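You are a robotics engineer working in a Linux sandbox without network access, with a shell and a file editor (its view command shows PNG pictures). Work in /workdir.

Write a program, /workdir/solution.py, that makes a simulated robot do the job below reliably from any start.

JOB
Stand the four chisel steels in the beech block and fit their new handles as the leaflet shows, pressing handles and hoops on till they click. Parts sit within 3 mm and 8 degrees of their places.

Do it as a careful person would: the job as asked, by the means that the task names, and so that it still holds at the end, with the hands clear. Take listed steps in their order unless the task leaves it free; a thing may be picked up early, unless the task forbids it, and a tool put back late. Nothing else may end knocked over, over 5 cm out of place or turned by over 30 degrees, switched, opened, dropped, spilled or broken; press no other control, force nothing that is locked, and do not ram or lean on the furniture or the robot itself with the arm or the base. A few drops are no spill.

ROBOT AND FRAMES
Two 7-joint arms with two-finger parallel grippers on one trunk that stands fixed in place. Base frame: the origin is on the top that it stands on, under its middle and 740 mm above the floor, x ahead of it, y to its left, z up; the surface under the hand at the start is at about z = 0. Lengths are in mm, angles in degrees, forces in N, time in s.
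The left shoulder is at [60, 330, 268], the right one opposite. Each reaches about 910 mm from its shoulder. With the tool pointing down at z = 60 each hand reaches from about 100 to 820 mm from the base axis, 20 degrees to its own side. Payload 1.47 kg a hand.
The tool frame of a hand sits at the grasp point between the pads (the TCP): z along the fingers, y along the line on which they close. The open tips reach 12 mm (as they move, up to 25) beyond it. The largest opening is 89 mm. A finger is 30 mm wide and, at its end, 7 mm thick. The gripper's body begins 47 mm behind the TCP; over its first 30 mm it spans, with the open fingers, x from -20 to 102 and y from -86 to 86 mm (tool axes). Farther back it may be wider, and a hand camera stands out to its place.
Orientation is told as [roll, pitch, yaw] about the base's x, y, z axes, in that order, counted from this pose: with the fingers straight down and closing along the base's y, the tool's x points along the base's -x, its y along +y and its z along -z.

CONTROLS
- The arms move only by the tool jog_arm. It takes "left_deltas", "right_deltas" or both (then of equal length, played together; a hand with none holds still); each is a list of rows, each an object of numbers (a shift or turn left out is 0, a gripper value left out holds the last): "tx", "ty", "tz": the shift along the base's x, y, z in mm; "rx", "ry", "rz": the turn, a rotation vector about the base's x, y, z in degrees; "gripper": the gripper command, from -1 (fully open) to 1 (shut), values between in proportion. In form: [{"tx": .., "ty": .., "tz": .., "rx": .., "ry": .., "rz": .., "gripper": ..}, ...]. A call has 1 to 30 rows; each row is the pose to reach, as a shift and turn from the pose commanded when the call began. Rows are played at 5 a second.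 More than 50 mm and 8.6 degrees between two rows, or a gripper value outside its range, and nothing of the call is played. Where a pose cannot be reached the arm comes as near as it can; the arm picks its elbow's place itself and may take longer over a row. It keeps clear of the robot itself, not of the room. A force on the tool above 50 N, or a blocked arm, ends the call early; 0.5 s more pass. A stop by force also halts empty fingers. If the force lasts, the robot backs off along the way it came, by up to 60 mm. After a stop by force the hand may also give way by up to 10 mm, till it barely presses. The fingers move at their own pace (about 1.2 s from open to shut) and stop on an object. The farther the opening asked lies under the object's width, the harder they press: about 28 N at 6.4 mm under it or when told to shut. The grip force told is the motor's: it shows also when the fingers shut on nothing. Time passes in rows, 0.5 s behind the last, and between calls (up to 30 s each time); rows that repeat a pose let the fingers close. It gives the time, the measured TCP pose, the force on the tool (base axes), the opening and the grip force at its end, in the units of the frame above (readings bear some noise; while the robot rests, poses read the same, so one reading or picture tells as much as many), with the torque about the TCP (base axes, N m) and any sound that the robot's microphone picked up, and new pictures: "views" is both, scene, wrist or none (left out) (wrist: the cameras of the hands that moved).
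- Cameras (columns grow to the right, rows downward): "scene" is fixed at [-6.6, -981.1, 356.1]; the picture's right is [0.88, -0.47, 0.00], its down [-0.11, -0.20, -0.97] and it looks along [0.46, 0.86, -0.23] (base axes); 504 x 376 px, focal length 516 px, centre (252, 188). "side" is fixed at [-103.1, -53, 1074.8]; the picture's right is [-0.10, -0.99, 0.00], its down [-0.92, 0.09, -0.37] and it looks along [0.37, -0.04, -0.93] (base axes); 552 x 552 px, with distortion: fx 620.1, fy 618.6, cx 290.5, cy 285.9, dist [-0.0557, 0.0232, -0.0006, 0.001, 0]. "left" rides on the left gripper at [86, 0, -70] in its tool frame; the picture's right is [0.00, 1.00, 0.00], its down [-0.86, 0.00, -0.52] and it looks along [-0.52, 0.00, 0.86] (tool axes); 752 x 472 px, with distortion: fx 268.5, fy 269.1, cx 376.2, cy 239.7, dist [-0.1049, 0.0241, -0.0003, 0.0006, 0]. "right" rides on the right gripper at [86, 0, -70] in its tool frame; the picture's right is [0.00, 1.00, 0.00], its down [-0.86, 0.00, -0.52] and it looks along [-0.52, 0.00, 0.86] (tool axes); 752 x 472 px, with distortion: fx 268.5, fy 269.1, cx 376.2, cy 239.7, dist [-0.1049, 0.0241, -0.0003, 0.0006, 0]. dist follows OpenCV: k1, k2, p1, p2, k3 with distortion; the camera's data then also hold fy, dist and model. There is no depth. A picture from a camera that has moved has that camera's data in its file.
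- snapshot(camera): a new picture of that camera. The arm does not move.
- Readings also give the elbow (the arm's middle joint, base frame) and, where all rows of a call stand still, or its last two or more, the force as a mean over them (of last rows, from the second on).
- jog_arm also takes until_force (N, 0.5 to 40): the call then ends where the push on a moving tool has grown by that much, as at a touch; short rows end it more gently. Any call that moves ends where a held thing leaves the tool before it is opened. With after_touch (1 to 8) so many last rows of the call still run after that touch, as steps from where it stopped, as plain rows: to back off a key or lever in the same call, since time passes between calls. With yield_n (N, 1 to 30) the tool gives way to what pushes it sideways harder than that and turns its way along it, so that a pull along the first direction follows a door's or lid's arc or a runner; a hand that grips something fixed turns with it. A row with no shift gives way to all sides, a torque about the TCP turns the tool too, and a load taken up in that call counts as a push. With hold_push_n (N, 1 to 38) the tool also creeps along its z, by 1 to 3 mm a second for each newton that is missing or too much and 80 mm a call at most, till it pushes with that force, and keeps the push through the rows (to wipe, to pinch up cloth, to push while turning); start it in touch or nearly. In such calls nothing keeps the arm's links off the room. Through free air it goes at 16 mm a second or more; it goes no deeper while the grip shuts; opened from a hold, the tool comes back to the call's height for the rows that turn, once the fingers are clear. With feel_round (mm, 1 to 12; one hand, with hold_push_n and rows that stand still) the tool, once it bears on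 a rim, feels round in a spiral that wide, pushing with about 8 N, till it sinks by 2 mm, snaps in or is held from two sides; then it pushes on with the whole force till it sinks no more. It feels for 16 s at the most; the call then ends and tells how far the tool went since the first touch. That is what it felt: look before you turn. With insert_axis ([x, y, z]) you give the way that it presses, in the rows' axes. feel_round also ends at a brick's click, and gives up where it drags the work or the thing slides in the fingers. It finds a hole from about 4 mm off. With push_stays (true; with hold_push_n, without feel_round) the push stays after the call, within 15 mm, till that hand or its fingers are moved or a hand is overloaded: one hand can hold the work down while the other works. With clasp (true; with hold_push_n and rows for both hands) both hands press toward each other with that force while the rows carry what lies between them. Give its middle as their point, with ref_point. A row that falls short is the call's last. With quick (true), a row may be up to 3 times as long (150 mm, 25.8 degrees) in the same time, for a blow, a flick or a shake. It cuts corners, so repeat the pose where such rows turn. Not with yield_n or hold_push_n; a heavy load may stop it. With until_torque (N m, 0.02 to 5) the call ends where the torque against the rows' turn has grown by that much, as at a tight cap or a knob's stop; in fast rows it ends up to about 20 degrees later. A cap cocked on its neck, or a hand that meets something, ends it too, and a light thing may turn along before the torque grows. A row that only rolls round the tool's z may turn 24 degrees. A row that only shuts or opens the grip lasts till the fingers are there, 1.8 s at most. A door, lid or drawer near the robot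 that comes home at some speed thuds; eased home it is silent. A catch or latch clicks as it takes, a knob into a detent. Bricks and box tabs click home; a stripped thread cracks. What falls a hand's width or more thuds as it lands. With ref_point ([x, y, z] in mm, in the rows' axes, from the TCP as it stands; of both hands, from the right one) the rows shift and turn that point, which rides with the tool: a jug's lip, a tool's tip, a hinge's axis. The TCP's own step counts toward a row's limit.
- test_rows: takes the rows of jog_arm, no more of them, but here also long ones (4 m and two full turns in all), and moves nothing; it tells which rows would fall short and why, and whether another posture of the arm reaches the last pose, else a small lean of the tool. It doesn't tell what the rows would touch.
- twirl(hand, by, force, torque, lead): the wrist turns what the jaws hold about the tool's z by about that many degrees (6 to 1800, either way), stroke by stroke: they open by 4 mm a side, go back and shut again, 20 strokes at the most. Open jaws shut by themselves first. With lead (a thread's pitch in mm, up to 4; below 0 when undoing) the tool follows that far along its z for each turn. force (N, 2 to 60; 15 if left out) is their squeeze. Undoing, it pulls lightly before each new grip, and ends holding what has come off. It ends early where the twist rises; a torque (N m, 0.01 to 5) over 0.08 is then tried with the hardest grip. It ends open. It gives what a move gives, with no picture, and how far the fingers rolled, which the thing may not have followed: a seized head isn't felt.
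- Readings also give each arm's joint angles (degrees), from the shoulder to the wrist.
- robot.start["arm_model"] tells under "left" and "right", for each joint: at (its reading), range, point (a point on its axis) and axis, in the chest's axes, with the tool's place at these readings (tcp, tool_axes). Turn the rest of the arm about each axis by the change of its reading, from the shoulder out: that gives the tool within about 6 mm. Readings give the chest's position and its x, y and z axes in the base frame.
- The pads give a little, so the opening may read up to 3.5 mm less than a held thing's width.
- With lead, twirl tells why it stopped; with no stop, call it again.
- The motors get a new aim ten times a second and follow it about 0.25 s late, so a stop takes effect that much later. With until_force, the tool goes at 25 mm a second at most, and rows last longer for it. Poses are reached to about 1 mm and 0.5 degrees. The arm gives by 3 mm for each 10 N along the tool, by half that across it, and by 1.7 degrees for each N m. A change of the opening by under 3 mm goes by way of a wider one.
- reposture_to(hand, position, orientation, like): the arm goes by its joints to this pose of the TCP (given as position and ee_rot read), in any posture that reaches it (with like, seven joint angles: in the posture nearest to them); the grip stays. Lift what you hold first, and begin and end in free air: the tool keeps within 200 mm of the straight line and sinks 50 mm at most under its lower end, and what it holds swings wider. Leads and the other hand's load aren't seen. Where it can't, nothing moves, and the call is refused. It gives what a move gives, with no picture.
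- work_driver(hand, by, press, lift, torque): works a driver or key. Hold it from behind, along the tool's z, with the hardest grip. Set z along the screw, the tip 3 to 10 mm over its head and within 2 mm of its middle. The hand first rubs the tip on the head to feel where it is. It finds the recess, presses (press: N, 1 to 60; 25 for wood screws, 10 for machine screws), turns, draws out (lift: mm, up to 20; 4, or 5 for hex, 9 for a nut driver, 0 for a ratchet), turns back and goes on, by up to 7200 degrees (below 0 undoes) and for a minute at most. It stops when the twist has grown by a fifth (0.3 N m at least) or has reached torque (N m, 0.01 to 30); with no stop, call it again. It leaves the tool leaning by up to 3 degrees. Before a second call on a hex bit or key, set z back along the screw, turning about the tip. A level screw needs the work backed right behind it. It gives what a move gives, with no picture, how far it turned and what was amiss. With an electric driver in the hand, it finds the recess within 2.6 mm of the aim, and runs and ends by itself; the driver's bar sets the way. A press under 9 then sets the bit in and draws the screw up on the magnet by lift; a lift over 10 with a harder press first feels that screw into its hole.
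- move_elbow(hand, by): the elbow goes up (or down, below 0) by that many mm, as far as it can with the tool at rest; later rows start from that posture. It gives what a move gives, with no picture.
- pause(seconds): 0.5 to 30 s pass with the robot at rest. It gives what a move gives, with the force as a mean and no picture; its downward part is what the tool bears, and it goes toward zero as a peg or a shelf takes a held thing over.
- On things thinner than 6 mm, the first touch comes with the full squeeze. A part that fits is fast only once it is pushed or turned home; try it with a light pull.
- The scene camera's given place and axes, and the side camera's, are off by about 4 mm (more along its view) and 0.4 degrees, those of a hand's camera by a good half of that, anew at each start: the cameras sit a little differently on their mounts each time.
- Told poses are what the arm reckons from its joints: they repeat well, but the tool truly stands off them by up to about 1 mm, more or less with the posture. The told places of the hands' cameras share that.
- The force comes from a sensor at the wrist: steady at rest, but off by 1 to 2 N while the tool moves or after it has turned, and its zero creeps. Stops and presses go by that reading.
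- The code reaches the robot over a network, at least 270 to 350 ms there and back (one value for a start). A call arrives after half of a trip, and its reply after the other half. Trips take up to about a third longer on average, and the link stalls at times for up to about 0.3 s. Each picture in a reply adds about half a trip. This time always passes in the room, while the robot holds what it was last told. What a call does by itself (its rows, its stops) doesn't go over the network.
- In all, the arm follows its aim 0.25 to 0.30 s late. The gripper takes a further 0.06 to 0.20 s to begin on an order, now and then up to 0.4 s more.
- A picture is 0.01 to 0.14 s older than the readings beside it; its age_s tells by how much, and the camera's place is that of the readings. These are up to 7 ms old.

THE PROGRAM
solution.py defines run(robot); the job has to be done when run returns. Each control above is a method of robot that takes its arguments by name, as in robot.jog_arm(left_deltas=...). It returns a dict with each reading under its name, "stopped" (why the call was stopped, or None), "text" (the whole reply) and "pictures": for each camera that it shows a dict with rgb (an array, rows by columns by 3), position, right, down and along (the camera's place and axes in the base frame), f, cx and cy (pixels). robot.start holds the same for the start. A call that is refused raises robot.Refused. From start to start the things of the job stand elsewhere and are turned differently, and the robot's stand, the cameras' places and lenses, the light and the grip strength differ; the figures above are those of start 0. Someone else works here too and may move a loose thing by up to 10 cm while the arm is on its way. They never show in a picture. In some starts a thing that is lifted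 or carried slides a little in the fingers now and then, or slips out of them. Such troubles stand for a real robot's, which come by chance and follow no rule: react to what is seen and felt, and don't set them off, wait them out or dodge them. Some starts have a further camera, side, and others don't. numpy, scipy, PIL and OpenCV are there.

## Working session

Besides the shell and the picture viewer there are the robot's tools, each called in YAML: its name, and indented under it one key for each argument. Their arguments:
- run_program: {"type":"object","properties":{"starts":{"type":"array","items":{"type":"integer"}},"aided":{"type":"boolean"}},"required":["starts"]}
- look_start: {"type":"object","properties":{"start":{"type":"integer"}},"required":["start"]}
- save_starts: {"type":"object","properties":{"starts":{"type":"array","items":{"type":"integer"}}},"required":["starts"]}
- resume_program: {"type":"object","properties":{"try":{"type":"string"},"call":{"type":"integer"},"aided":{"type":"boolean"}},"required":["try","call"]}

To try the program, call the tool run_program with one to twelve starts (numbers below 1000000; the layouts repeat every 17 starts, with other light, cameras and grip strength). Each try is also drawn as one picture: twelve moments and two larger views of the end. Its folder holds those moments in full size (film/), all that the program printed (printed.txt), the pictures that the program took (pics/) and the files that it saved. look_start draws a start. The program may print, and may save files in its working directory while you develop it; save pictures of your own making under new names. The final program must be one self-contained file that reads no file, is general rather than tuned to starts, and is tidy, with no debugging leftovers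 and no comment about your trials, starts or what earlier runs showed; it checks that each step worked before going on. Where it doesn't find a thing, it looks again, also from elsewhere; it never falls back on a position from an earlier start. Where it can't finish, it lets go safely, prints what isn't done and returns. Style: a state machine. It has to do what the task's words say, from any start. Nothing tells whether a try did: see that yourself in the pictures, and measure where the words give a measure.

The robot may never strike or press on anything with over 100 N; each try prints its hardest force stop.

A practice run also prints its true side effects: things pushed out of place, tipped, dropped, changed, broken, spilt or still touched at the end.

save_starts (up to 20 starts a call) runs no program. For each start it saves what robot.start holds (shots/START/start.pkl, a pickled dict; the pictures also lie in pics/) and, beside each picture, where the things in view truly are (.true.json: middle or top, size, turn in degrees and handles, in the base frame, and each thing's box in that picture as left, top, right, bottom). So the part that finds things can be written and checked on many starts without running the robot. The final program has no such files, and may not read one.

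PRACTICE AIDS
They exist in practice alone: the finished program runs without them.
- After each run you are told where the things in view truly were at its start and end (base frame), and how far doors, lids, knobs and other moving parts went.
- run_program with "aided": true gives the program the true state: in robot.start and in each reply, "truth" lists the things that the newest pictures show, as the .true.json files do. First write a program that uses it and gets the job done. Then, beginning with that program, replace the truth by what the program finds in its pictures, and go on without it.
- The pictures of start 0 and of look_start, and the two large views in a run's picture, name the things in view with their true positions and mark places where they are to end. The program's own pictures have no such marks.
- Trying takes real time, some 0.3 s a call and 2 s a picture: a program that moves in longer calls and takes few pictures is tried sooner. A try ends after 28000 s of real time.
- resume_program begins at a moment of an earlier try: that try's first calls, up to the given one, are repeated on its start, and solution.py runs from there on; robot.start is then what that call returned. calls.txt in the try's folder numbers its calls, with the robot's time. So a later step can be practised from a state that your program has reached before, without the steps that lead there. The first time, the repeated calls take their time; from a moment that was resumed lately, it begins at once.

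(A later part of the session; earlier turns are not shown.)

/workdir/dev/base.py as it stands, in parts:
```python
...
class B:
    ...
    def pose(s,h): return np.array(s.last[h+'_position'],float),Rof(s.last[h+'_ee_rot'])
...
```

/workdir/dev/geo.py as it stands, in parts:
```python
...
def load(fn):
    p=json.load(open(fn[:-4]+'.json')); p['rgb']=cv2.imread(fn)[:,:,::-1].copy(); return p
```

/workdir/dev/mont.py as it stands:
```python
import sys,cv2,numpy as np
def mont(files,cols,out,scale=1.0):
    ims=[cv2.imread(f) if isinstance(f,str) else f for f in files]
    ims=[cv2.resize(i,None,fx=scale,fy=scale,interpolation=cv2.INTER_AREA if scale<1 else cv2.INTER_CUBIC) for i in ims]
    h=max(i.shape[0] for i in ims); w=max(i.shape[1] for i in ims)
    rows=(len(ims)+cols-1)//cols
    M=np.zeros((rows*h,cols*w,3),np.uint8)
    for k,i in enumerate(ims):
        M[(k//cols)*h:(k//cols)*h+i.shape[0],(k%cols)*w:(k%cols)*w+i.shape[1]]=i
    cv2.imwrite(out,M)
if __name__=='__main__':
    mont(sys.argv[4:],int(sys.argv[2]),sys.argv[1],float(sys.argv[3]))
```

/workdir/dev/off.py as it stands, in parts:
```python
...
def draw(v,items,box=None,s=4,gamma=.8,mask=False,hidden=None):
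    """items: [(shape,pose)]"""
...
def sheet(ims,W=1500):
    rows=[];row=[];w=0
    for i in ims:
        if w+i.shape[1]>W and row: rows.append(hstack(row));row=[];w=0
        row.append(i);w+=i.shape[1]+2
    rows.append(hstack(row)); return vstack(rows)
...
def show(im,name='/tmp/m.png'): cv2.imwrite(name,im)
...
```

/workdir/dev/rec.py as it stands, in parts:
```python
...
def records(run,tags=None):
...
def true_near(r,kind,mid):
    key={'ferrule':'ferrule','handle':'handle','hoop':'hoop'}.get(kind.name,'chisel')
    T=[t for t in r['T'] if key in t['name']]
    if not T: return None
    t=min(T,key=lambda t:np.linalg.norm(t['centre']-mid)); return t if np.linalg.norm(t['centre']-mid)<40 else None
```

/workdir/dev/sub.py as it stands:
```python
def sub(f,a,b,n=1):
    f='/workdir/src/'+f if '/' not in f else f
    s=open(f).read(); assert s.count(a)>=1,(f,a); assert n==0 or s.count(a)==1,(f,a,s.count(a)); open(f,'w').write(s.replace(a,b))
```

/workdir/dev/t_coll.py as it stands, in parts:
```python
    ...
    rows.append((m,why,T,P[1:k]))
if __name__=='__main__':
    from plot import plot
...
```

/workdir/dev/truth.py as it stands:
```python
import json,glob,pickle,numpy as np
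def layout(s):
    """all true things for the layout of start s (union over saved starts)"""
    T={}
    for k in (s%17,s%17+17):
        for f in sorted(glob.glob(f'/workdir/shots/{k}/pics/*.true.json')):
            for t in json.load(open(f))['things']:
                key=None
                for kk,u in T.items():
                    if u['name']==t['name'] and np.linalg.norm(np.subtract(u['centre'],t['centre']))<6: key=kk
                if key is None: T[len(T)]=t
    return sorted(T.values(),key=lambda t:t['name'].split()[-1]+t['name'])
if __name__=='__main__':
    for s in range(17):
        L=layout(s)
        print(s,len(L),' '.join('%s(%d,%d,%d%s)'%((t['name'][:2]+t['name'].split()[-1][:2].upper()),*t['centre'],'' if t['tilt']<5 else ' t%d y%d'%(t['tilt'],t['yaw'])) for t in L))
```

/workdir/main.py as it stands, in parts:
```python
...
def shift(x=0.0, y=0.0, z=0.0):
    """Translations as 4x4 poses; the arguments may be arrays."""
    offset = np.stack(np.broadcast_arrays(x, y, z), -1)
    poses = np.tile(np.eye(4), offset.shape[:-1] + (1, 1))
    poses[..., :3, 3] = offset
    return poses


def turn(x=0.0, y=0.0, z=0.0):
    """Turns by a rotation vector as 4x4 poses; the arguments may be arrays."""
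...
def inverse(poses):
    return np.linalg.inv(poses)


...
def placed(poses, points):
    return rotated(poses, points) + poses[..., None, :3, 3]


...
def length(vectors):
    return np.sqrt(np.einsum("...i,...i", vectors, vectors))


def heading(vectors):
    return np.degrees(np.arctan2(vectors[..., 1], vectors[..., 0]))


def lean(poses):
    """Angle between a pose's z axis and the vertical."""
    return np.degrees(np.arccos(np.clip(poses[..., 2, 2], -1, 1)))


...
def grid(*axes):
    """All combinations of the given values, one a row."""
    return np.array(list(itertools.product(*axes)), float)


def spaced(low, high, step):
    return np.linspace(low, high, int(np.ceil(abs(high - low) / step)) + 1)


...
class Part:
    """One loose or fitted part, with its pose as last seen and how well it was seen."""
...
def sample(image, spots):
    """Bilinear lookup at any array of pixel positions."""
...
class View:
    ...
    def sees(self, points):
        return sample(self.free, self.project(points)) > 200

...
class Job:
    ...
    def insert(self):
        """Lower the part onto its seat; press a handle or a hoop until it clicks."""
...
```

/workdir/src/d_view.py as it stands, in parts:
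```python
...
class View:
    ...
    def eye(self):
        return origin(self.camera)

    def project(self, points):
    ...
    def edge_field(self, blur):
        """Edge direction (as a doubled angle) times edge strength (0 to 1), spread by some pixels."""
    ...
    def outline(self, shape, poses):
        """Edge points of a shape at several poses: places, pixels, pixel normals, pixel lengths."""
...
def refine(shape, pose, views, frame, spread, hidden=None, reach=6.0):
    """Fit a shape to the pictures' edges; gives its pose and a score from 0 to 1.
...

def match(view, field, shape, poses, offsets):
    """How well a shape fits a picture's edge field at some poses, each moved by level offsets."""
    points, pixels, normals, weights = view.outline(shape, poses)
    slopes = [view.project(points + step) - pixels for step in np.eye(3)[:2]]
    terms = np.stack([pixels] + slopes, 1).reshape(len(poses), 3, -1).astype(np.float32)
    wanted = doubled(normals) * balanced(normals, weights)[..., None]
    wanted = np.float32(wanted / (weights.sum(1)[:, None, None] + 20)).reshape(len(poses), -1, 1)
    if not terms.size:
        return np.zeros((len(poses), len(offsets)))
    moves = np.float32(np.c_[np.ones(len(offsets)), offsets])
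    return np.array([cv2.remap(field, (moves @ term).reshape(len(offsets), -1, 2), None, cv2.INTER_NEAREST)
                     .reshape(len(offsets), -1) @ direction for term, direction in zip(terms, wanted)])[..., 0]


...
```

```bash
cd /workdir; cat dev/off.py | head -80; python - <<'E'
import sys; sys.path.insert(0,'dev')
import glob,pickle,collections
for d in sorted(glob.glob('runs/*/dbg/rec.pkl')):
    R=pickle.load(open(d,'rb')); c=collections.Counter(r['tag'] for r in R); print(d[5:-12],dict(c),bool(R and R[-1]['truth']))
r=[r for r in R if r['tag']=='held'][0]; T=r['truth']; T=T.get('things',[]) if isinstance(T,dict) else T; print(T[:3])
E
du -sh runs; df -h /workdir | tail -1
```

```text
"""offline helpers"""
import sys; sys.path.insert(0,'/workdir'); sys.path.insert(0,'/workdir/dev')
import json,glob,os,pickle,time
import numpy as np, cv2
import main as M
from main import *
from rect import vstack,hstack
from mont import mont
np.set_printoptions(precision=2,suppress=True,linewidth=160)
CAM=np.eye(4); CAM[:3,:3]=np.array([[0,1,0],[-.8563,0,-.5164],[-.5164,0,.8563]]).T; CAM[:3,3]=[86,0,-70]
class FakeArm:
    def __init__(s,name): s.name=name; s.mount=np.eye(4); s.width=88.9; s.tool=None
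def loadview(fn,arms,width=88.9):
    p=json.load(open(fn[:-4]+'.json')); p['rgb']=cv2.imread(fn)[:,:,::-1].copy()
    arm=arms['left' if 'left' in os.path.basename(fn) else 'right']
    T=np.eye(4); u,_,v=np.linalg.svd(np.array([p['right'],p['down'],p['along']]).T); T[:3,:3]=u@v; T[:3,3]=p['position']
    arm.tool=T@inverse(CAM); arm.width=width
    v=View(p,arm); v.name=os.path.basename(fn); return v
def newarms(): return {h:FakeArm(h) for h in('left','right')}
def draw(v,items,box=None,s=4,gamma=.8,mask=False,hidden=None):
    """items: [(shape,pose)]"""
    O=[[i[0] for i in v.outline(sh,p[None])] for sh,p in items]
    if box is None:
        px=np.vstack([o[1] for o in O]); lo=np.maximum(px.min(0)-12,0).astype(int); hi=np.minimum(px.max(0)+12,[752,472]).astype(int); box=(*lo,*hi)
    x0,y0,x1,y1=box
    if x1<=x0 or y1<=y0: return np.zeros((4,4,3),np.uint8)
    im=v.rgb[y0:y1,x0:x1,::-1].copy()
    if mask: im[v.free[y0:y1,x0:x1]==0,2]=120
    im=(255*(cv2.resize(im,None,fx=s,fy=s,interpolation=cv2.INTER_CUBIC)/255.)**gamma).astype(np.uint8)
    for P,px,n,w in O:
        if hidden: w=w*~hidden(P,v.eye)
        for u in ((px[w>.2]-[x0,y0]+.5)*s-.5): cv2.circle(im,(int(u[0]*16),int(u[1]*16)),16 if s>2 else 8,(0,255,0),-1,cv2.LINE_AA,4)
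    return im
def sheet(ims,W=1500):
    rows=[];row=[];w=0
    for i in ims:
        if w+i.shape[1]>W and row: rows.append(hstack(row));row=[];w=0
        row.append(i);w+=i.shape[1]+2
    rows.append(hstack(row)); return vstack(rows)
from truth import layout
def rundir(s): return sorted(glob.glob(f'/workdir/runs/*_start{s}'))[0]
def survey(s):
    arms=newarms(); F=[f for f in sorted(glob.glob(rundir(s)+'/pics/*.png')) if ('left' in f or 'right' in f) and '/000_' not in f]
    return arms,[loadview(f,arms) for f in F]
def trueblock(s):
    t=[t for t in layout(s) if t['name'].startswith('narrow')][0]['centre']
    return np.array([335 if t[0]>450 else 285,t[1]-235.])
def show(im,name='/tmp/m.png'): cv2.imwrite(name,im)
def calibrated(s):
    arms,V=survey(s); tb=trueblock(s)
    b,bo=calibrate(V,[BLOCK,BOARD],[shift(*tb)]*2,Relief(placed(shift(*tb),np.vstack([board_fittings(),block_top()]))).hides,9)
    return arms,V,b,bo
def truepose(t,flip=False):
    """rough pose from a truth record"""
    n=t['name']; kind=FERRULE if 'ferr' in n else HOOP if 'hoop' in n else HANDLE if 'handle' in n else STEELS[['na','me','wi','br'].index(n[:2])]
    if t['tilt']<5: R=np.eye(4)
    else: R=turn(z=t['yaw']-90+180*flip)@turn(y=t['tilt'])
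    return kind,shift(*t['centre'])@R@shift(z=-kind.height/2)
def part_refine(kind,pose,V,hid,up,reaches=7):
    c=placed(pose,UP[None]*kind.height/2)[0]
    return refine(kind.shape,pose,V,shift(*c),[4,4,1,.2,.2,3] if up else [4,4,4,10,10,10],hid,reaches)
KINDS={k.name:k for k in STEELS+[FERRULE,HANDLE,HOOP]}
def known(s):
    arms,V=survey(s); B=Bench(); b,bo,parts,mounts=pickle.load(open(f'/workdir/dev/found{s}.pkl','rb'))
    for k in arms: arms[k].mount=mounts[k]
    for v in V: v.mask_gripper()
    B.settle(b,bo)
    for n,p,sc,col in parts: B.parts.append(Part(KINDS[n],p,sc)); B.parts[-1].colour=col
    return arms,V,B
def state(run,n):
    d=glob.glob(f'/workdir/runs/{run}')[0]; S=pickle.load(open(f'{d}/dbg/state{n:03d}.pkl','rb')); B=Bench(); B.settle(S['block'],S['board'])
    for nm,p,sc,size,fit,col in S['parts']:
        q=Part(KINDS[nm],p,sc); q.size,q.fitted,q.colour=size,fit,col; B.parts.append(q)
    st=pickle.load(open('/workdir/shots/0/start.pkl','rb')); arms=[Arm(n,st) for n in('left','right')]
    for a,m in zip(arms,S['mounts']): a.mount=m
    return B,arms
018_start3 {'held': 41, 'check': 8, 'orient': 19, 'measure_seat': 28, 'loose': 8} True
018_start5 {'held': 31, 'check': 8, 'orient': 21, 'loose': 9, 'measure_seat': 15} True
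020_start51 {'held': 35, 'loose': 11, 'check': 8, 'orient': 12, 'measure_seat': 16} True
020_start52 {'held': 7, 'check': 4, 'loose': 3} True
020_start57 {'held': 25, 'check': 8, 'loose': 6, 'orient': 9, 'measure_seat': 20} True
020_start60 {'held': 18, 'check': 3, 'loose': 1} True
020_start64 {'held': 26, 'check': 8, 'orient': 14, 'measure_seat': 16, 'loose': 4} True
020_start65 {'held': 24, 'check': 8, 'loose': 4, 'orient': 9, 'measure_seat': 13} True
[{'name': 'narrow chisel steel', 'centre': [287.0, -33.0, 164.0], 'size': [19.0, 19.0, 144.0], 'yaw': -90.0, 'tilt': 1, 'foot_top_z': [92.0, 236.0]}, {'name': 'brass ferrule', 'centre': [139.0, -60.0, 8.0], 'size': [23.0, 23.0, 16.0], 'yaw': 141.0, 'tilt': 0, 'foot_top_z': [0.0, 16.0]}, {'name': 'medium chisel steel', 'centre': [339.0, 165.0, 88.0], 'size': [19.0, 19.0, 144.0], 'yaw': -90.0, 'tilt': 1, 'foot_top_z': [16.0, 160.0]}]
3.2G	runs
/dev/vda        252G  4.8G   77G   6% /
```

```bash
cd /workdir; cp -r src /tmp/src_v4; python - <<'E'
import sys; sys.path.insert(0,'dev')
from sub import sub
sub('d_view.py','''def match(view, field, shape, poses, offsets):
    """How well a shape fits a picture's edge field at some poses, each moved by level offsets."""
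    points, pixels, normals, weights = view.outline(shape, poses)
    slopes = [view.project(points + step) - pixels for step in np.eye(3)[:2]]''','''def match(view, field, shape, poses, offsets, axes=np.eye(3)[:2]):
    """How well a shape fits a picture's edge field at some poses, each moved by offsets along two axes."""
    points, pixels, normals, weights = view.outline(shape, poses)
    slopes = [view.project(points + axis) - pixels for axis in axes]''')
E
bash dev/build.sh
cat > dev/t_held.py <<'E'
from rec import *
def dev(frame,pose,nominal):
    m=inverse(frame)@pose@inverse(nominal)@frame
    sw=np.degrees(np.arctan2(m[0,2],m[2,2])); roll=heading((turn(y=-sw)@m)[:3,0])
    return np.array([m[0,3],m[2,3],sw,roll])
SIG=np.array([2,1.2,2.5,6])
def find_held(kind,view,nominal,frame,verbose=False):
    sw=50 if kind.is_steel else 30
    slid,swung,rolled=grid(np.arange(-12,7,3),spaced(-sw,sw,2),(0,-8,8,-16,16) if kind.is_steel else [0]).T
    poses=frame@shift(z=slid)@turn(y=swung)@turn(z=rolled)@inverse(frame)@nominal
    offsets=grid(np.arange(-4,5),(-1,0,1)); axes=frame[:3,[0,2]].T
    field=view.edge_field(1.5)
    scores=np.concatenate([match(view,field,kind.shape,some,offsets,axes) for some in np.array_split(poses,len(poses)//200+1)])
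    starts=[nominal]; taken=[]
    for i in np.argsort(-scores.max(1)):
        key=np.array([slid[i]/4,swung[i]/3,rolled[i]/9])
        if all(np.abs(key-k).max()>1 for k in taken):
            taken.append(key); starts.append(shift(*offsets[scores[i].argmax()]@axes)@poses[i])
            if len(taken)==8: break
    fits=[]
    for s in starts:
        p,sc=refine(kind.shape,s,[view],frame,[1.5,.8,1,1,1.5,4 if kind.is_steel else .1],reach=3)
        d=dev(frame,p,nominal)*[1,1,1,kind.is_steel]; fits.append((sc-.03*np.log(1+((d/SIG)**2).sum()/2),sc,d,p))
    if verbose:
        for f in fits: print('       %.3f %.3f'%f[:2],f[2])
    return max(fits,key=lambda f:f[0]),fits
if __name__=='__main__':
  for run in sys.argv[1:]:
    for r in records(run,['held']):
        k=r['K']; v=r['V'][0]; t0=time.time()
        (m,sc,d,p),fits=find_held(k,v,r['start'],r['frame'])
        t=true_near(r,k,Part(k,p).middle)
        e=lambda q:np.round(np.array(t['centre'])-Part(k,q).middle,1) if t else None
        print(run[-2:],r['n'],k.name[:9].ljust(9),'%.2f'%sc,np.round(d,1),'err',e(p),'lean %.1f true %s'%(lean(p),t and t['tilt']),'| old',e(r['pose']),'%.1f'%lean(r['pose']),'%.1fs'%(time.time()-t0))
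E
cd dev; (python t_held.py 020_start51 020_start52 020_start60 > /tmp/a.txt &  python t_held.py 020_start57 020_start64 018_start3 > /tmp/b.txt; wait); cat /tmp/a.txt
```

```text
51 55 10 mm ste 0.57 [1.1 1.1 6.1 5.7] err [-0.2 -0.4  0.4] lean 6.1 true 6 | old [ 5.  -0.6  1.8] 0.4 0.2s
51 61 10 mm ste 0.58 [ 0.4 -2.5  4.8  6.1] err [ 0.1 -1.3  4.2] lean 4.8 true 5 | old [ 2.  -1.5  1.9] 0.3 0.2s
51 67 10 mm ste 0.59 [ 1.7 -4.1  5.8  5.7] err [ 0.4 -0.4  5.2] lean 6.1 true 6 | old [ 5.  -0.6  1.4] 0.4 0.2s
51 68 10 mm ste 0.56 [ 2.2  0.   6.1 -6.7] err [ 0.5 -0.8  1.3] lean 5.7 true 5 | old [ 4.8 -0.8  1.6] 0.5 0.2s
51 74 10 mm ste 0.51 [ 1.1  2.   5.9 -6.2] err [-0.7 -0.7 -0.9] lean 5.5 true 5 | old [ 4.7 -0.6  1.3] 0.1 0.2s
51 80 10 mm ste 0.53 [1.6 0.8 6.  0.3] err [-0.3 -1.2 -0.3] lean 5.5 true 5 | old [ 4.7 -1.3  0.8] 0.6 0.2s
51 86 10 mm ste 0.56 [-0.8 -1.   3.9  1.1] err [-1.1 -1.2  2.6] lean 3.9 true 5 | old [ 4.9 -1.1  1.8] 0.3 0.2s
51 87 10 mm ste 0.58 [ 0.7  0.4  0.2 -0.1] err [ 0.3 -1.1  5.8] lean 0.6 true 1 | old [ 0.9 -1.1  6.3] 0.8 0.2s
51 109 16 mm ste 0.62 [ 3.  -4.   5.5 -7.1] err [ 1.7 -0.9  4.8] lean 5.4 true 3 | old [ 2.3 -0.8  1. ] 0.7 0.2s
51 115 16 mm ste 0.58 [ 3.6 -4.1  7.4  6.2] err [ 0.8 -1.2  5. ] lean 6.5 true 2 | old [ 3.1 -1.3  1.2] 0.9 0.2s
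51 121 16 mm ste 0.52 [ 0.5 -0.9  3.3 12.6] err [ 1.3 -1.5  1.7] lean 3.6 true 3 | old [ 1.6 -1.6  0.8] 1.9 0.2s
51 127 16 mm ste 0.60 [ 2.9 -4.1  3.8 12.4] err [ 2.8 -1.2  5. ] lean 2.1 true 1 | old [ 0.4 -1.2  1. ] 1.1 0.2s
51 144 22 mm ste 0.51 [0.5 0.2 0.5 0.7] err [ 2.2 -0.5  0.4] lean 0.3 true 2 | old [ 2.2 -0.5  0.6] 0.5 0.2s
51 150 22 mm ste 0.62 [ 0.7  0.4  2.4 -0.2] err [ 0.7 -1.   0.9] lean 1.8 true 1 | old [ 1.  -1.   1.3] 1.7 0.2s
51 172 30 mm ste 0.65 [ 1.5 -1.9  1.7  6.4] err [-0.8  0.3  0.7] lean 1.6 true 1 | old [-1.   0.3 -0.2] 2.4 0.2s
51 173 30 mm ste 0.71 [-0.3 -2.1 -0.   0.4] err [-2.2 -0.1  0.5] lean 2.7 true 3 | old [-0.3 -0.1 -0.5] 0.2 0.2s
51 181 30 mm ste 0.69 [ 0.5 -1.9  0.5 -2.9] err [-1.2 -0.3  0.6] lean 2.4 true 3 | old [ 0.3 -0.3 -0.2] 0.5 0.3s
51 221 ferrule   0.59 [ 0.6 -0.2 -2.9 -0. ] err [-2.  -0.9  1.4] lean 0.9 true 2 | old [-1.8 -1.   1.1] 2.3 0.1s
51 243 ferrule   0.62 [ 4.1 -0.8  1.2 -0. ] err [ 0.9 -3.7  0.7] lean 0.9 true 1 | old [ 0.2 -2.6 -0.1] 0.2 0.1s
51 262 ferrule   0.45 [ 0.3 -0.4  0.   0. ] err [-2.  -1.   0.7] lean 1.0 true 1 | old [-1.6 -0.8  0.3] 0.5 0.1s
51 282 ferrule   0.45 [ 0.1  0.1 -0.1  0. ] err [-0.2 -0.3 -0.8] lean 1.9 true 2 | old [-0.1 -0.2 -0.7] 1.9 0.1s
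51 330 handle    0.44 [-2.6 -1.8  2.1 -0. ] err [-0.2  2.7 -0.6] lean 89.9 true 88 | old [-0.4  0.7  0.8] 88.4 0.1s
51 349 handle    0.63 [ 0.1 -0.6  1.1  0. ] err [-1.   0.3  0.6] lean 1.3 true 1 | old [-1.1  0.4  0.5] 1.0 0.1s
51 350 handle    0.61 [-0.8 -1.4 -0.4  0. ] err [-1.   1.2  1.1] lean 2.4 true 2 | old [-0.9  0.7  0.4] 1.1 0.1s
51 367 handle    0.67 [ 0.3  0.8  0.1 -0. ] err [ 0.5 -0.5  0.6] lean 0.7 true 1 | old [ 0.9 -0.9  1.1] 0.5 0.1s
51 385 handle    0.69 [-0.2 -0.4 -0.   0. ] err [ 0.3 -0.3  0.5] lean 1.0 true 1 | old [ 0.  -0.1  0.1] 1.0 0.1s
51 404 handle    0.66 [-0.1  0.3  0.2 -0. ] err [-0.3  0.1  0.5] lean 1.4 true 1 | old [-0.3  0.1  0.5] 1.3 0.1s
51 405 handle    0.68 [ 0.1  0.7  0.3 -0. ] err [0.2 0.5 0.3] lean 1.8 true 2 | old [0.7 0.2 0.7] 1.6 0.1s
51 425 hoop      0.74 [ 0.   0.  -0.1  0. ] err [-0.3  0.2  1.1] lean 2.1 true 2 | old [-0.3  0.2  1.1] 2.1 0.1s
51 444 hoop      0.75 [ 0.4 -0.  -0.7  0. ] err [-1.5  0.1  0.4] lean 0.9 true 1 | old [-1.4  0.1  0.5] 0.8 0.1s
51 445 hoop      0.72 [ 0.2 -0.2 -0.9  0. ] err [-1.3  0.2  0.8] lean 1.7 true 1 | old [-1.4  0.1  0.7] 1.4 0.1s
51 468 hoop      0.56 [-0.7 -0.   0.5 -0. ] err [-0.5 -0.9  0.6] lean 1.5 true 2 | old [-0.5 -0.9  0.6] 1.5 0.1s
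51 469 hoop      0.58 [-2.1  1.8  0.2 -0. ] err [-0.3  0.1 -1.4] lean 1.6 true 2 | old [-1.1 -1.5  0.5] 1.8 0.1s
51 490 hoop      0.76 [ 0.6  0.3 -0.5  0. ] err [-0.6  1.6  0.6] lean 0.7 true 1 | old [-0.6  1.8  0.9] 0.6 0.1s
51 510 hoop      0.71 [-0.   0.1 -0.2 -0. ] err [-0.8  0.1  0.2] lean 2.4 true 2 | old [-0.7  0.2  0.3] 2.2 0.1s
52 51 10 mm ste 0.68 [0.6 0.4 0.8 0.5] err [0.1 0.1 0.9] lean 0.8 true 0 | old [0.5 0.  1.4] 0.9 0.2s
52 69 16 mm ste 0.70 [-0.6  0.3  0.5  1. ] err [0.7 0.5 0.2] lean 0.3 true 0 | old [0.8 0.5 0.5] 0.3 0.2s
52 86 22 mm ste 0.65 [0.9 0.4 0.4 0. ] err [ 0.1 -0.7 -0.1] lean 0.6 true 0 | old [ 0.3 -0.7  0.3] 0.6 0.2s
52 106 30 mm ste 0.64 [  1.   -0.2 -39.2  15.9] err [-2.  -0.6 -3.4] lean 39.1 true 35 | old [28.5  1.7  8.8] 2.0 0.2s
52 110 30 mm ste 0.69 [  0.4   0.1 -33.6  15.3] err [ 1.9 -1.2 -0.3] lean 34.0 true 34 | old [27.7  0.5  9.3] 2.3 0.2s
52 111 30 mm ste 0.60 [  4.4  -3.3 -41.1  15.6] err [ 2.4 -1.   0.1] lean 41.0 true 41 | old [36.8  0.   9.2] 1.9 0.2s
52 112 30 mm ste 0.59 [  2.2  -3.3 -40.9  15.6] err [ 4.7 -1.6 -0.3] lean 38.9 true 39 | old [36.9  0.7  7.6] 1.5 0.2s
60 51 10 mm ste 0.62 [-0.7 -0.3  2.  -0. ] err [-0.9 -0.3  0.7] lean 2.2 true 1 | old [-0.4 -0.3  0.5] 1.4 0.2s
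60 52 10 mm ste 0.57 [ 1.   0.5  2.  -0.4] err [1.1 0.6 0.1] lean 0.7 true 1 | old [-0.1  0.6  0.5] 0.6 0.2s
60 69 16 mm ste 0.65 [ 3.8 -4.1  1.9  0.8] err [2.7 0.2 4.6] lean 2.0 true 1 | old [0.3 0.1 0.6] 1.4 0.2s
60 87 22 mm ste 0.68 [ 2.6 -2.   2.  -8.2] err [1.7 0.1 3.4] lean 2.2 true 1 | old [0.9 0.2 1.4] 1.5 0.2s
60 106 30 mm ste 0.62 [ 2.3  1.8  1.6 17.2] err [ 2.   0.5 -1.2] lean 1.7 true 3 | old [-0.9  0.6 -0. ] 1.9 0.2s
60 112 30 mm ste 0.60 [-1.5  0.1 -3.5 14.5] err [-3.   0.5  0.2] lean 2.0 true 1 | old [-2.9  0.9  0.2] 1.8 0.2s
60 118 30 mm ste 0.64 [-1.3  0.1 -3.8 15. ] err [-2.2 -0.1 -0.1] lean 3.9 true 2 | old [-0.7  0.1 -0.6] 1.9 0.2s
60 119 30 mm ste 0.49 [-0.4  0.3 -0.3  3.2] err [-1.7  0.8 -0.6] lean 1.6 true 1 | old [-1.9  0.8 -0.5] 1.4 0.3s
60 125 30 mm ste 0.64 [ 1.1  0.9 -0.3 15.9] err [ 0.2  0.4 -0.9] lean 0.7 true 2 | old [-2.3  0.5 -0.1] 0.9 0.3s
60 131 30 mm ste 0.67 [-1.   0.1 -3.8 15.4] err [-2.  -0.5 -0.2] lean 3.7 true 2 | old [-1.1 -0.4 -0.6] 1.4 0.2s
60 137 30 mm ste 0.57 [-0.4  0.3 -2.2 14.6] err [-1.8  0.3 -0.3] lean 0.9 true 1 | old [-3.4  0.4 -0. ] 1.9 0.2s
60 138 30 mm ste 0.60 [-0.6  0.2 -2.2 14.6] err [-1.5  0.6  0.3] lean 2.6 true 3 | old [-1.1  0.7  0.1] 1.5 0.2s
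60 144 30 mm ste 0.59 [ 0.   0.2 -1.6 15.8] err [-1.3  0.5  0. ] lean 0.6 true 1 | old [-3.1  1.1  0.4] 2.2 0.2s
60 145 30 mm ste 0.61 [-0.5  0.2 -2.2 15.2] err [-1.5  0.7  0.4] lean 3.6 true 4 | old [-1.1  0.8  0.2] 2.3 0.2s
60 146 30 mm ste 0.61 [-0.4  0.3 -2.  14.8] err [-1.9  0.5 -0.7] lean 1.2 true 1 | old [-3.4  1.1 -0.2] 2.1 0.2s
60 153 30 mm ste 0.62 [ 0.7  1.1 -0.5 15.5] err [ 0.1 -0.5 -0.4] lean 1.6 true 3 | old [-0.5 -0.4  0.2] 2.6 0.2s
60 154 30 mm ste 0.57 [ 0.7  1.2 -0.3 17. ] err [-0.6 -0.3 -1.1] lean 1.0 true 1 | old [-3.3  0.5 -0.2] 1.4 0.2s
60 155 30 mm ste 0.59 [ 1.8  1.3  1.4 17.3] err [ 0.6  0.3 -1.6] lean 1.5 true 2 | old [-1.7  0.8 -0.6] 0.9 0.2s
```

```bash
cd /workdir/dev; cat > /tmp/v.py <<'E'
from t_held import *
ims=[]
for run,ns in (('020_start60',(69,87)),('020_start51',(127,87))):
    for r in records(run,['held']):
        if r['n'] in ns:
            k=r['K']; v=r['V'][0]
            print(run,r['n']); (m,sc,d,p),fits=find_held(k,v,r['start'],r['frame'],True)
            px=v.outline(k.shape,p[None])[1][0]; lo=(px.min(0)-14).astype(int); hi=(px.max(0)+14).astype(int)
            box=(*lo,*hi)
            ims+=[draw(v,[],box,s=4),draw(v,[(k.shape,r['pose'])],box,s=4),draw(v,[(k.shape,p)],box,s=4)]
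show(sheet(ims,1800))
E
PYTHONPATH=. python /tmp/v.py
```

```text
Traceback (most recent call last):
  File "/tmp/v.py", line 1, in <module>
    from t_held import *
  File "/workdir/dev/t_held.py", line 1, in <module>
    from rec import *
  File "/workdir/dev/rec.py", line 1, in <module>
    from off import *
  File "/workdir/dev/off.py", line 4, in <module>
    import numpy as np, cv2
ModuleNotFoundError: No module named 'cv2'
```

View /tmp/m.png

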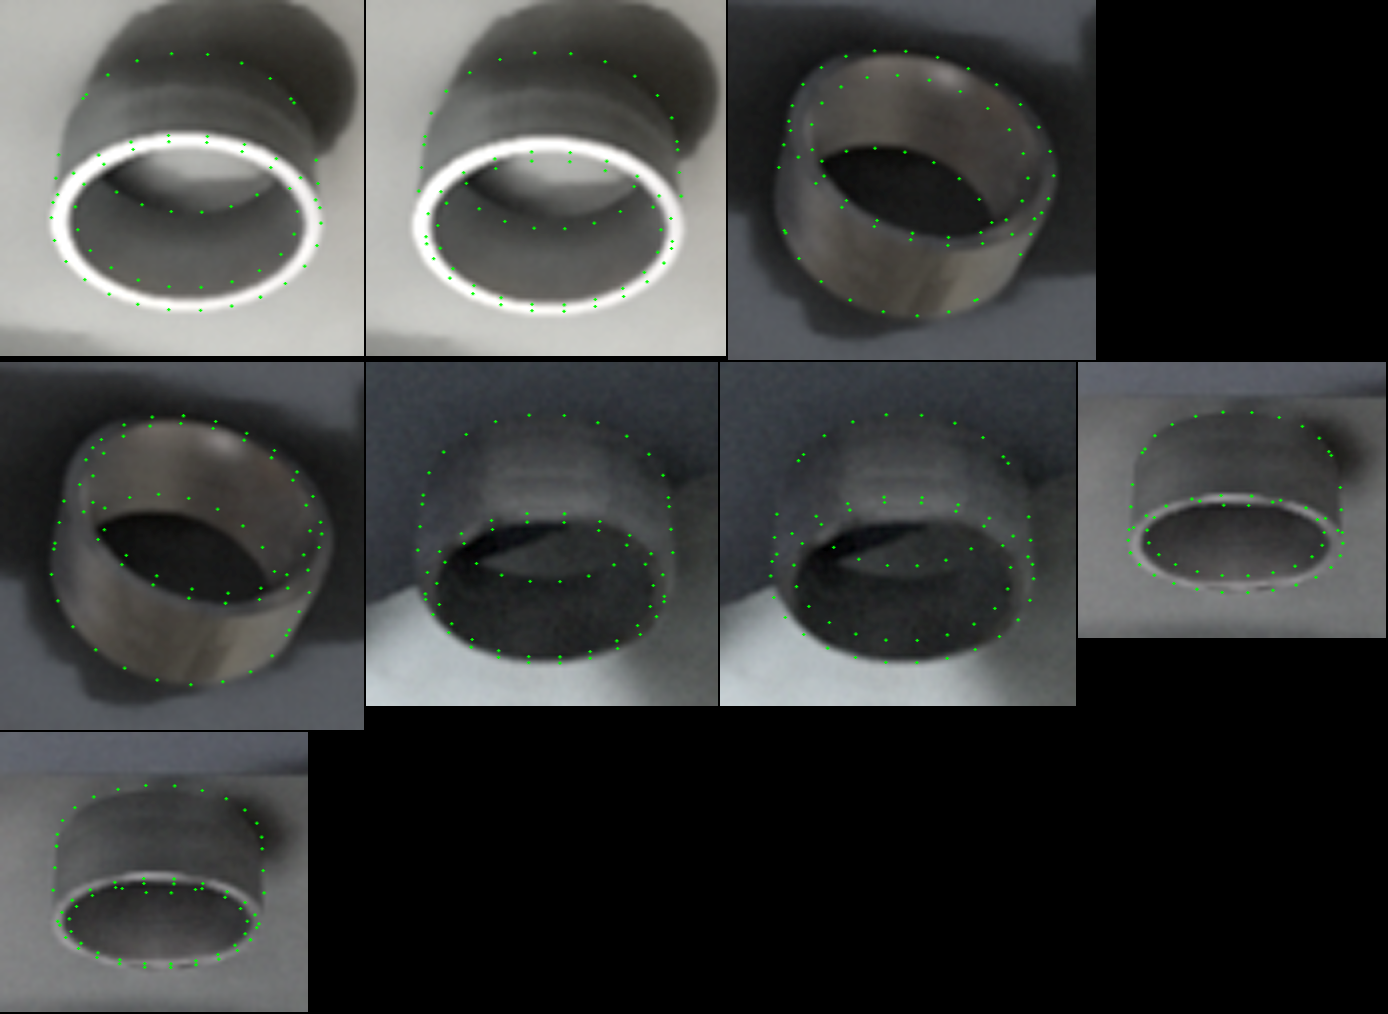

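```bash
cd /workdir/dev; cp /tmp/v.py v.py; python v.py
```

```text
020_start60 69
       0.569 0.585 [ 0.68  0.25  2.79 -0.2 ]
       0.584 0.649 [ 3.77 -4.1   1.87  0.76]
       0.417 0.472 [ 0.61  3.52  3.38 -0.25]
       0.488 0.535 [  1.78  -1.     2.86 -13.3 ]
       0.517 0.565 [ 1.93 -1.12  3.26 12.69]
       0.483 0.534 [-2.43 -3.08  0.69 -5.01]
       0.468 0.513 [-2.67 -2.38  0.76  5.86]
       0.316 0.399 [ -0.6    5.61   3.38 -14.7 ]
       0.293 0.377 [ 0.05  5.78  3.95 13.64]
020_start60 87
       0.621 0.636 [ 0.92  0.38  2.47 -1.46]
       0.522 0.560 [-0.08  2.06  2.46 -6.67]
       0.634 0.680 [ 2.56 -2.03  2.04 -8.16]
       0.612 0.647 [ 1.77 -0.85  2.21  9.12]
       0.405 0.459 [ 3.1  -0.71  6.28 -5.98]
       0.428 0.496 [ 4.02 -2.88  6.27  6.35]
       0.547 0.593 [-2.52 -2.4   0.14 -7.55]
       0.304 0.380 [-1.47  5.54  2.57  5.68]
       0.478 0.567 [-0.21 -7.1  -0.29  7.83]
020_start51 87
       0.571 0.575 [ 0.68  0.45  0.23 -0.15]
       0.515 0.593 [ 1.56  5.75  1.78 -5.78]
       0.378 0.468 [1.14 7.27 1.92 6.52]
       0.526 0.570 [-1.52  2.73 -0.36 -5.56]
       0.351 0.443 [ 5.52  5.56  8.6  -0.59]
       0.250 0.351 [ 2.21  6.2  13.29  1.05]
       0.433 0.495 [ 3.26 -3.88  0.48 -5.63]
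       0.462 0.531 [-2.75  4.67 -0.46  4.97]
       0.270 0.365 [  5.41   5.45   8.21 -15.15]
020_start51 127
       0.476 0.478 [-0.39 -0.15  0.54  0.89]
       0.531 0.603 [ 2.92 -4.06  3.82 12.38]
       0.352 0.438 [-3.83  5.34  3.27 16.71]
       0.365 0.447 [ 3.29 -3.89  8.25 13.34]
       0.242 0.334 [-2.07  6.61  7.4   7.7 ]
       0.401 0.467 [ 0.16 -3.58  6.62  0.93]
       0.491 0.549 [-2.85 -3.47  1.08  6.64]
       0.217 0.323 [ 0.48  0.3  20.28 -0.62]
       0.486 0.562 [  2.98  -4.1    4.49 -15.1 ]
```

View /tmp/m.png

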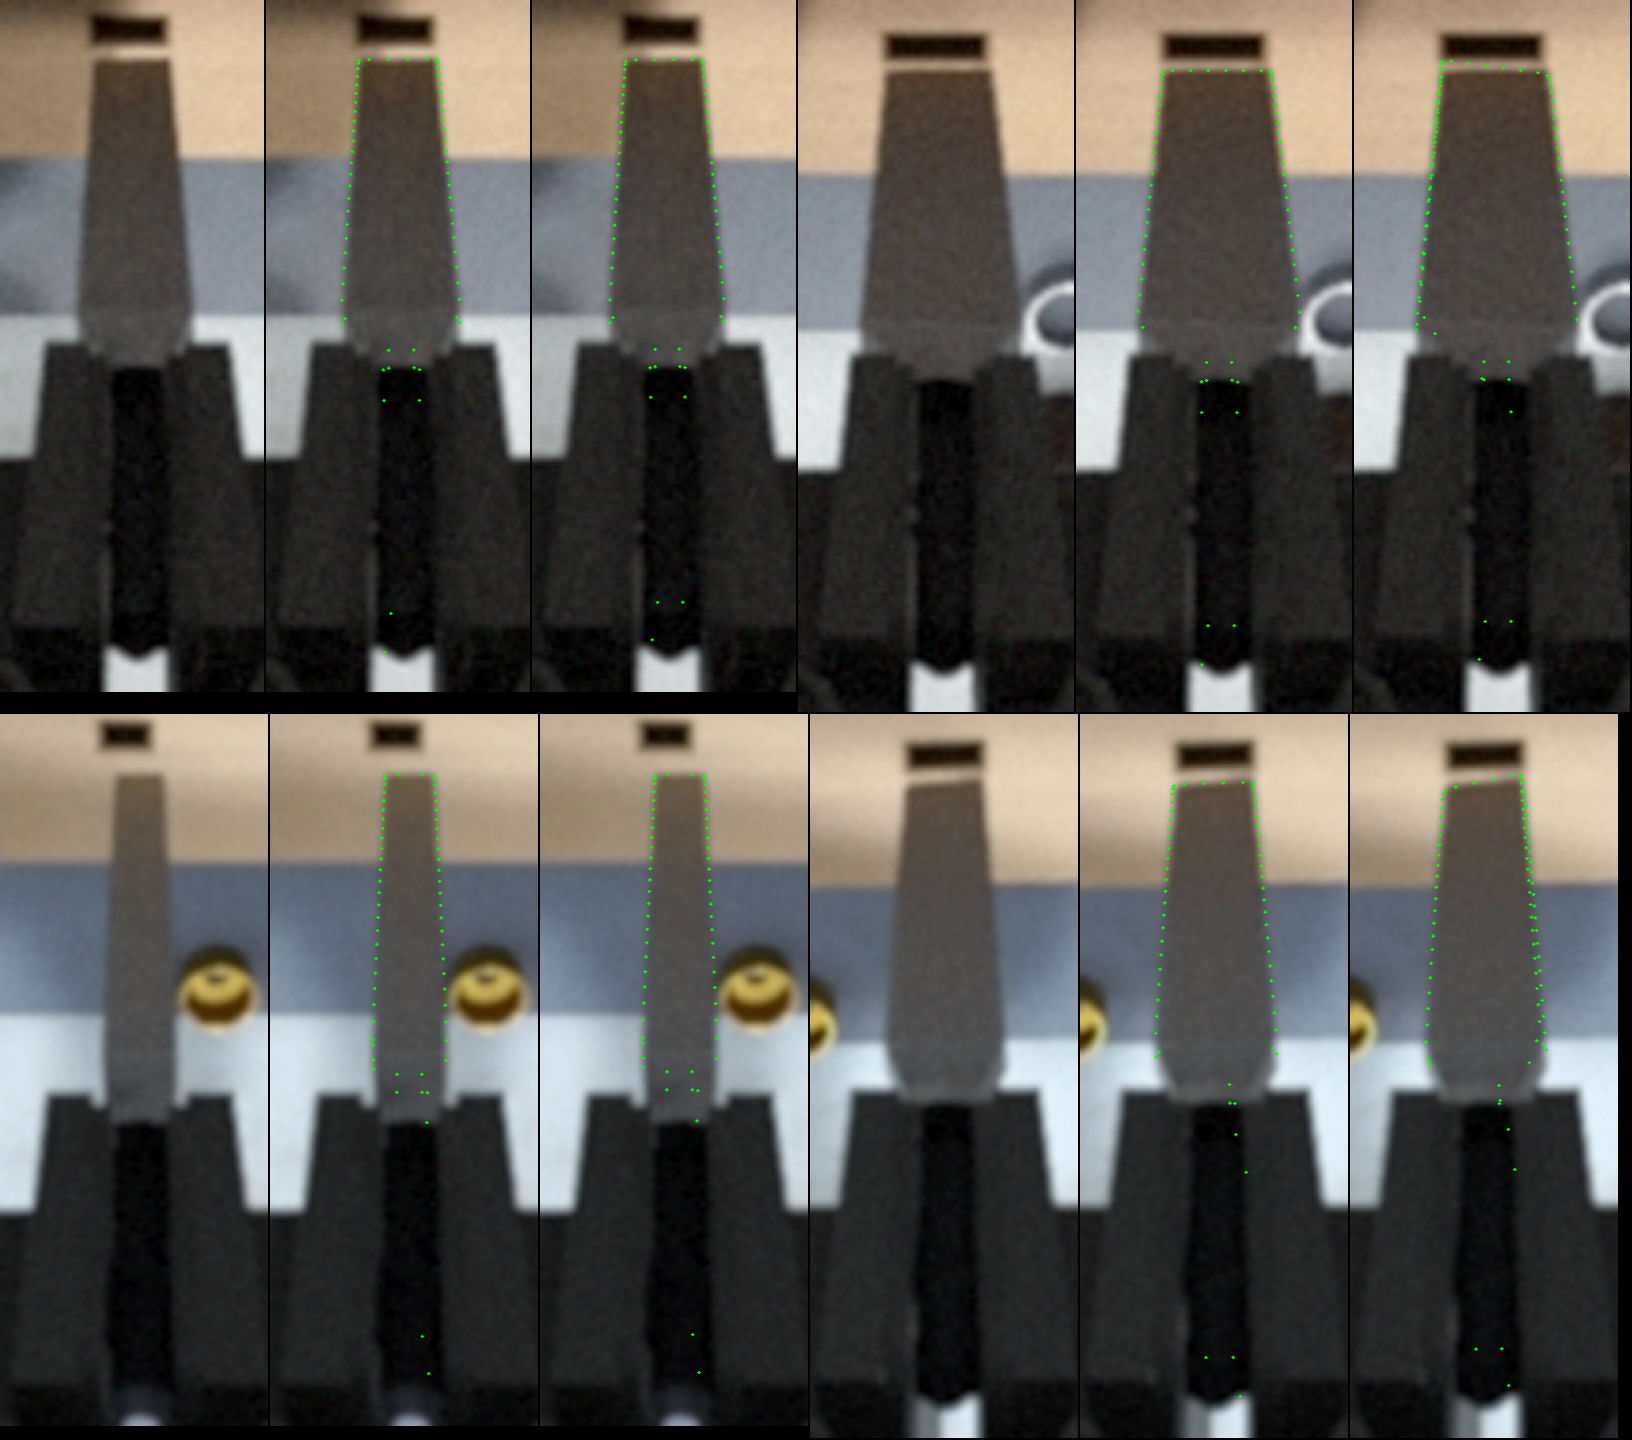

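```bash
cd /workdir/dev; cat > v.py <<'E'
from rec import *
def edge(v,px,n,g):
    o=np.arange(-3.5,3.6,.25); L=sample(v.rgb.astype(np.float32),px[:,None]+o[:,None]*n[:,None]).mean(-1)
    lin=(L/255)**g; s=np.abs(lin[:,4:]-lin[:,:-4]); oo=o[2:-2]
    w=np.maximum(s-.5*s.max(1,keepdims=True),0); 
    return (w*oo).sum(1)/(w.sum(1)+1e-9), np.log((L[:,-2]+3)/(L[:,1]+3))
for run in ('020_start51','020_start52','020_start57','020_start60','020_start64','020_start65','018_start3','018_start5'):
    rows=[]
    for r in records(run,['held']):
        k=r['K']
        if not k.is_steel: continue
        t=true_near(r,k,Part(k,r['pose']).middle)
        if t is None or length(np.array(t['centre'])-Part(k,r['pose']).middle)>1.5 or lean(r['pose'])>5: continue
        v=r['V'][0]; w=BLADE_WIDTHS[k.size]; P=r['pose']; eye=placed(inverse(P),v.eye[None])[0]
        if abs(eye[1])>8: continue
        z=np.arange(12,85,2.); x=2.5*np.sign(eye[0]); A=v.project(placed(P,np.c_[x+0*z,w/2+0*z,z])); B=v.project(placed(P,np.c_[x+0*z,-w/2+0*z,z]))
        n=(A-B)/length(A-B)[:,None]
        for g in (1,2.2):
            a,ca=edge(v,A,n,g); b,cb=edge(v,B,-n,g); ok=(np.abs(ca)>.2)&(np.abs(cb)>.2)&v.sees(placed(P,np.c_[x+0*z,w/2+0*z,z]))
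            rows+=[(g,(x+y)/2,(c+d)/2,w) for x,y,c,d in zip(a[ok],b[ok],ca[ok],cb[ok])]
    R=np.array(rows)
    if not len(R): continue
    for g in(1,2.2):
        Q=R[R[:,0]==g]; print(run,g,len(Q),'mean %.2f sd %.2f'%(Q[:,1].mean(),Q[:,1].std()),'fit',np.polyfit(Q[:,2],Q[:,1],1),'contrast %.2f'%Q[:,2].mean(),[(w,round(Q[Q[:,3]==w,1].mean(),2)) for w in BLADE_WIDTHS if (Q[:,3]==w).any()])
E
python v.py 2>&1 | sed 's/np.float64//g'
```

```text
020_start51 1 73 mean 0.14 sd 0.49 fit [-0.16  0.14] contrast -0.01 [(30, (0.14))]
020_start51 2.2 73 mean 0.12 sd 0.49 fit [0.19 0.13] contrast -0.01 [(30, (0.12))]
020_start52 1 109 mean -0.08 sd 0.21 fit [ 0.03 -0.11] contrast 0.88 [(10, (-0.14)), (16, (-0.05)), (22, (-0.05))]
020_start52 2.2 109 mean 0.12 sd 0.25 fit [ 0.25 -0.1 ] contrast 0.88 [(10, (0.02)), (16, (0.15)), (22, (0.2))]
020_start57 1 54 mean -0.14 sd 0.21 fit [-0.22  0.04] contrast 0.83 [(10, (-0.22)), (30, (0.04))]
020_start57 2.2 54 mean 0.06 sd 0.25 fit [0.03 0.03] contrast 0.83 [(10, (-0.01)), (30, (0.18))]
020_start60 1 111 mean -0.28 sd 0.11 fit [-0.13 -0.18] contrast 0.82 [(10, (-0.28)), (16, (-0.3))]
020_start60 2.2 111 mean 0.06 sd 0.12 fit [ 0.18 -0.09] contrast 0.82 [(10, (0.05)), (16, (0.09))]
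020_start64 1 110 mean -0.09 sd 0.12 fit [-0.2  0.1] contrast 0.95 [(10, (-0.09)), (16, (-0.09)), (22, (-0.09))]
020_start64 2.2 110 mean 0.12 sd 0.12 fit [-0.    0.13] contrast 0.95 [(10, (0.07)), (16, (0.18)), (22, (0.12))]
020_start65 1 39 mean -0.16 sd 0.22 fit [-0.37  0.11] contrast 0.72 [(16, (0.21)), (30, (-0.18))]
020_start65 2.2 39 mean 0.06 sd 0.12 fit [-0.1   0.14] contrast 0.72 [(16, (0.13)), (30, (0.06))]
018_start3 1 34 mean -0.21 sd 0.30 fit [-0.37  0.08] contrast 0.78 [(10, (-0.21))]
018_start3 2.2 34 mean 0.01 sd 0.28 fit [-0.02  0.03] contrast 0.78 [(10, (0.01))]
018_start5 1 37 mean 0.11 sd 0.17 fit [-0.19  0.23] contrast 0.66 [(30, (0.11))]
018_start5 2.2 37 mean 0.33 sd 0.13 fit [0.15 0.23] contrast 0.66 [(30, (0.33))]
```

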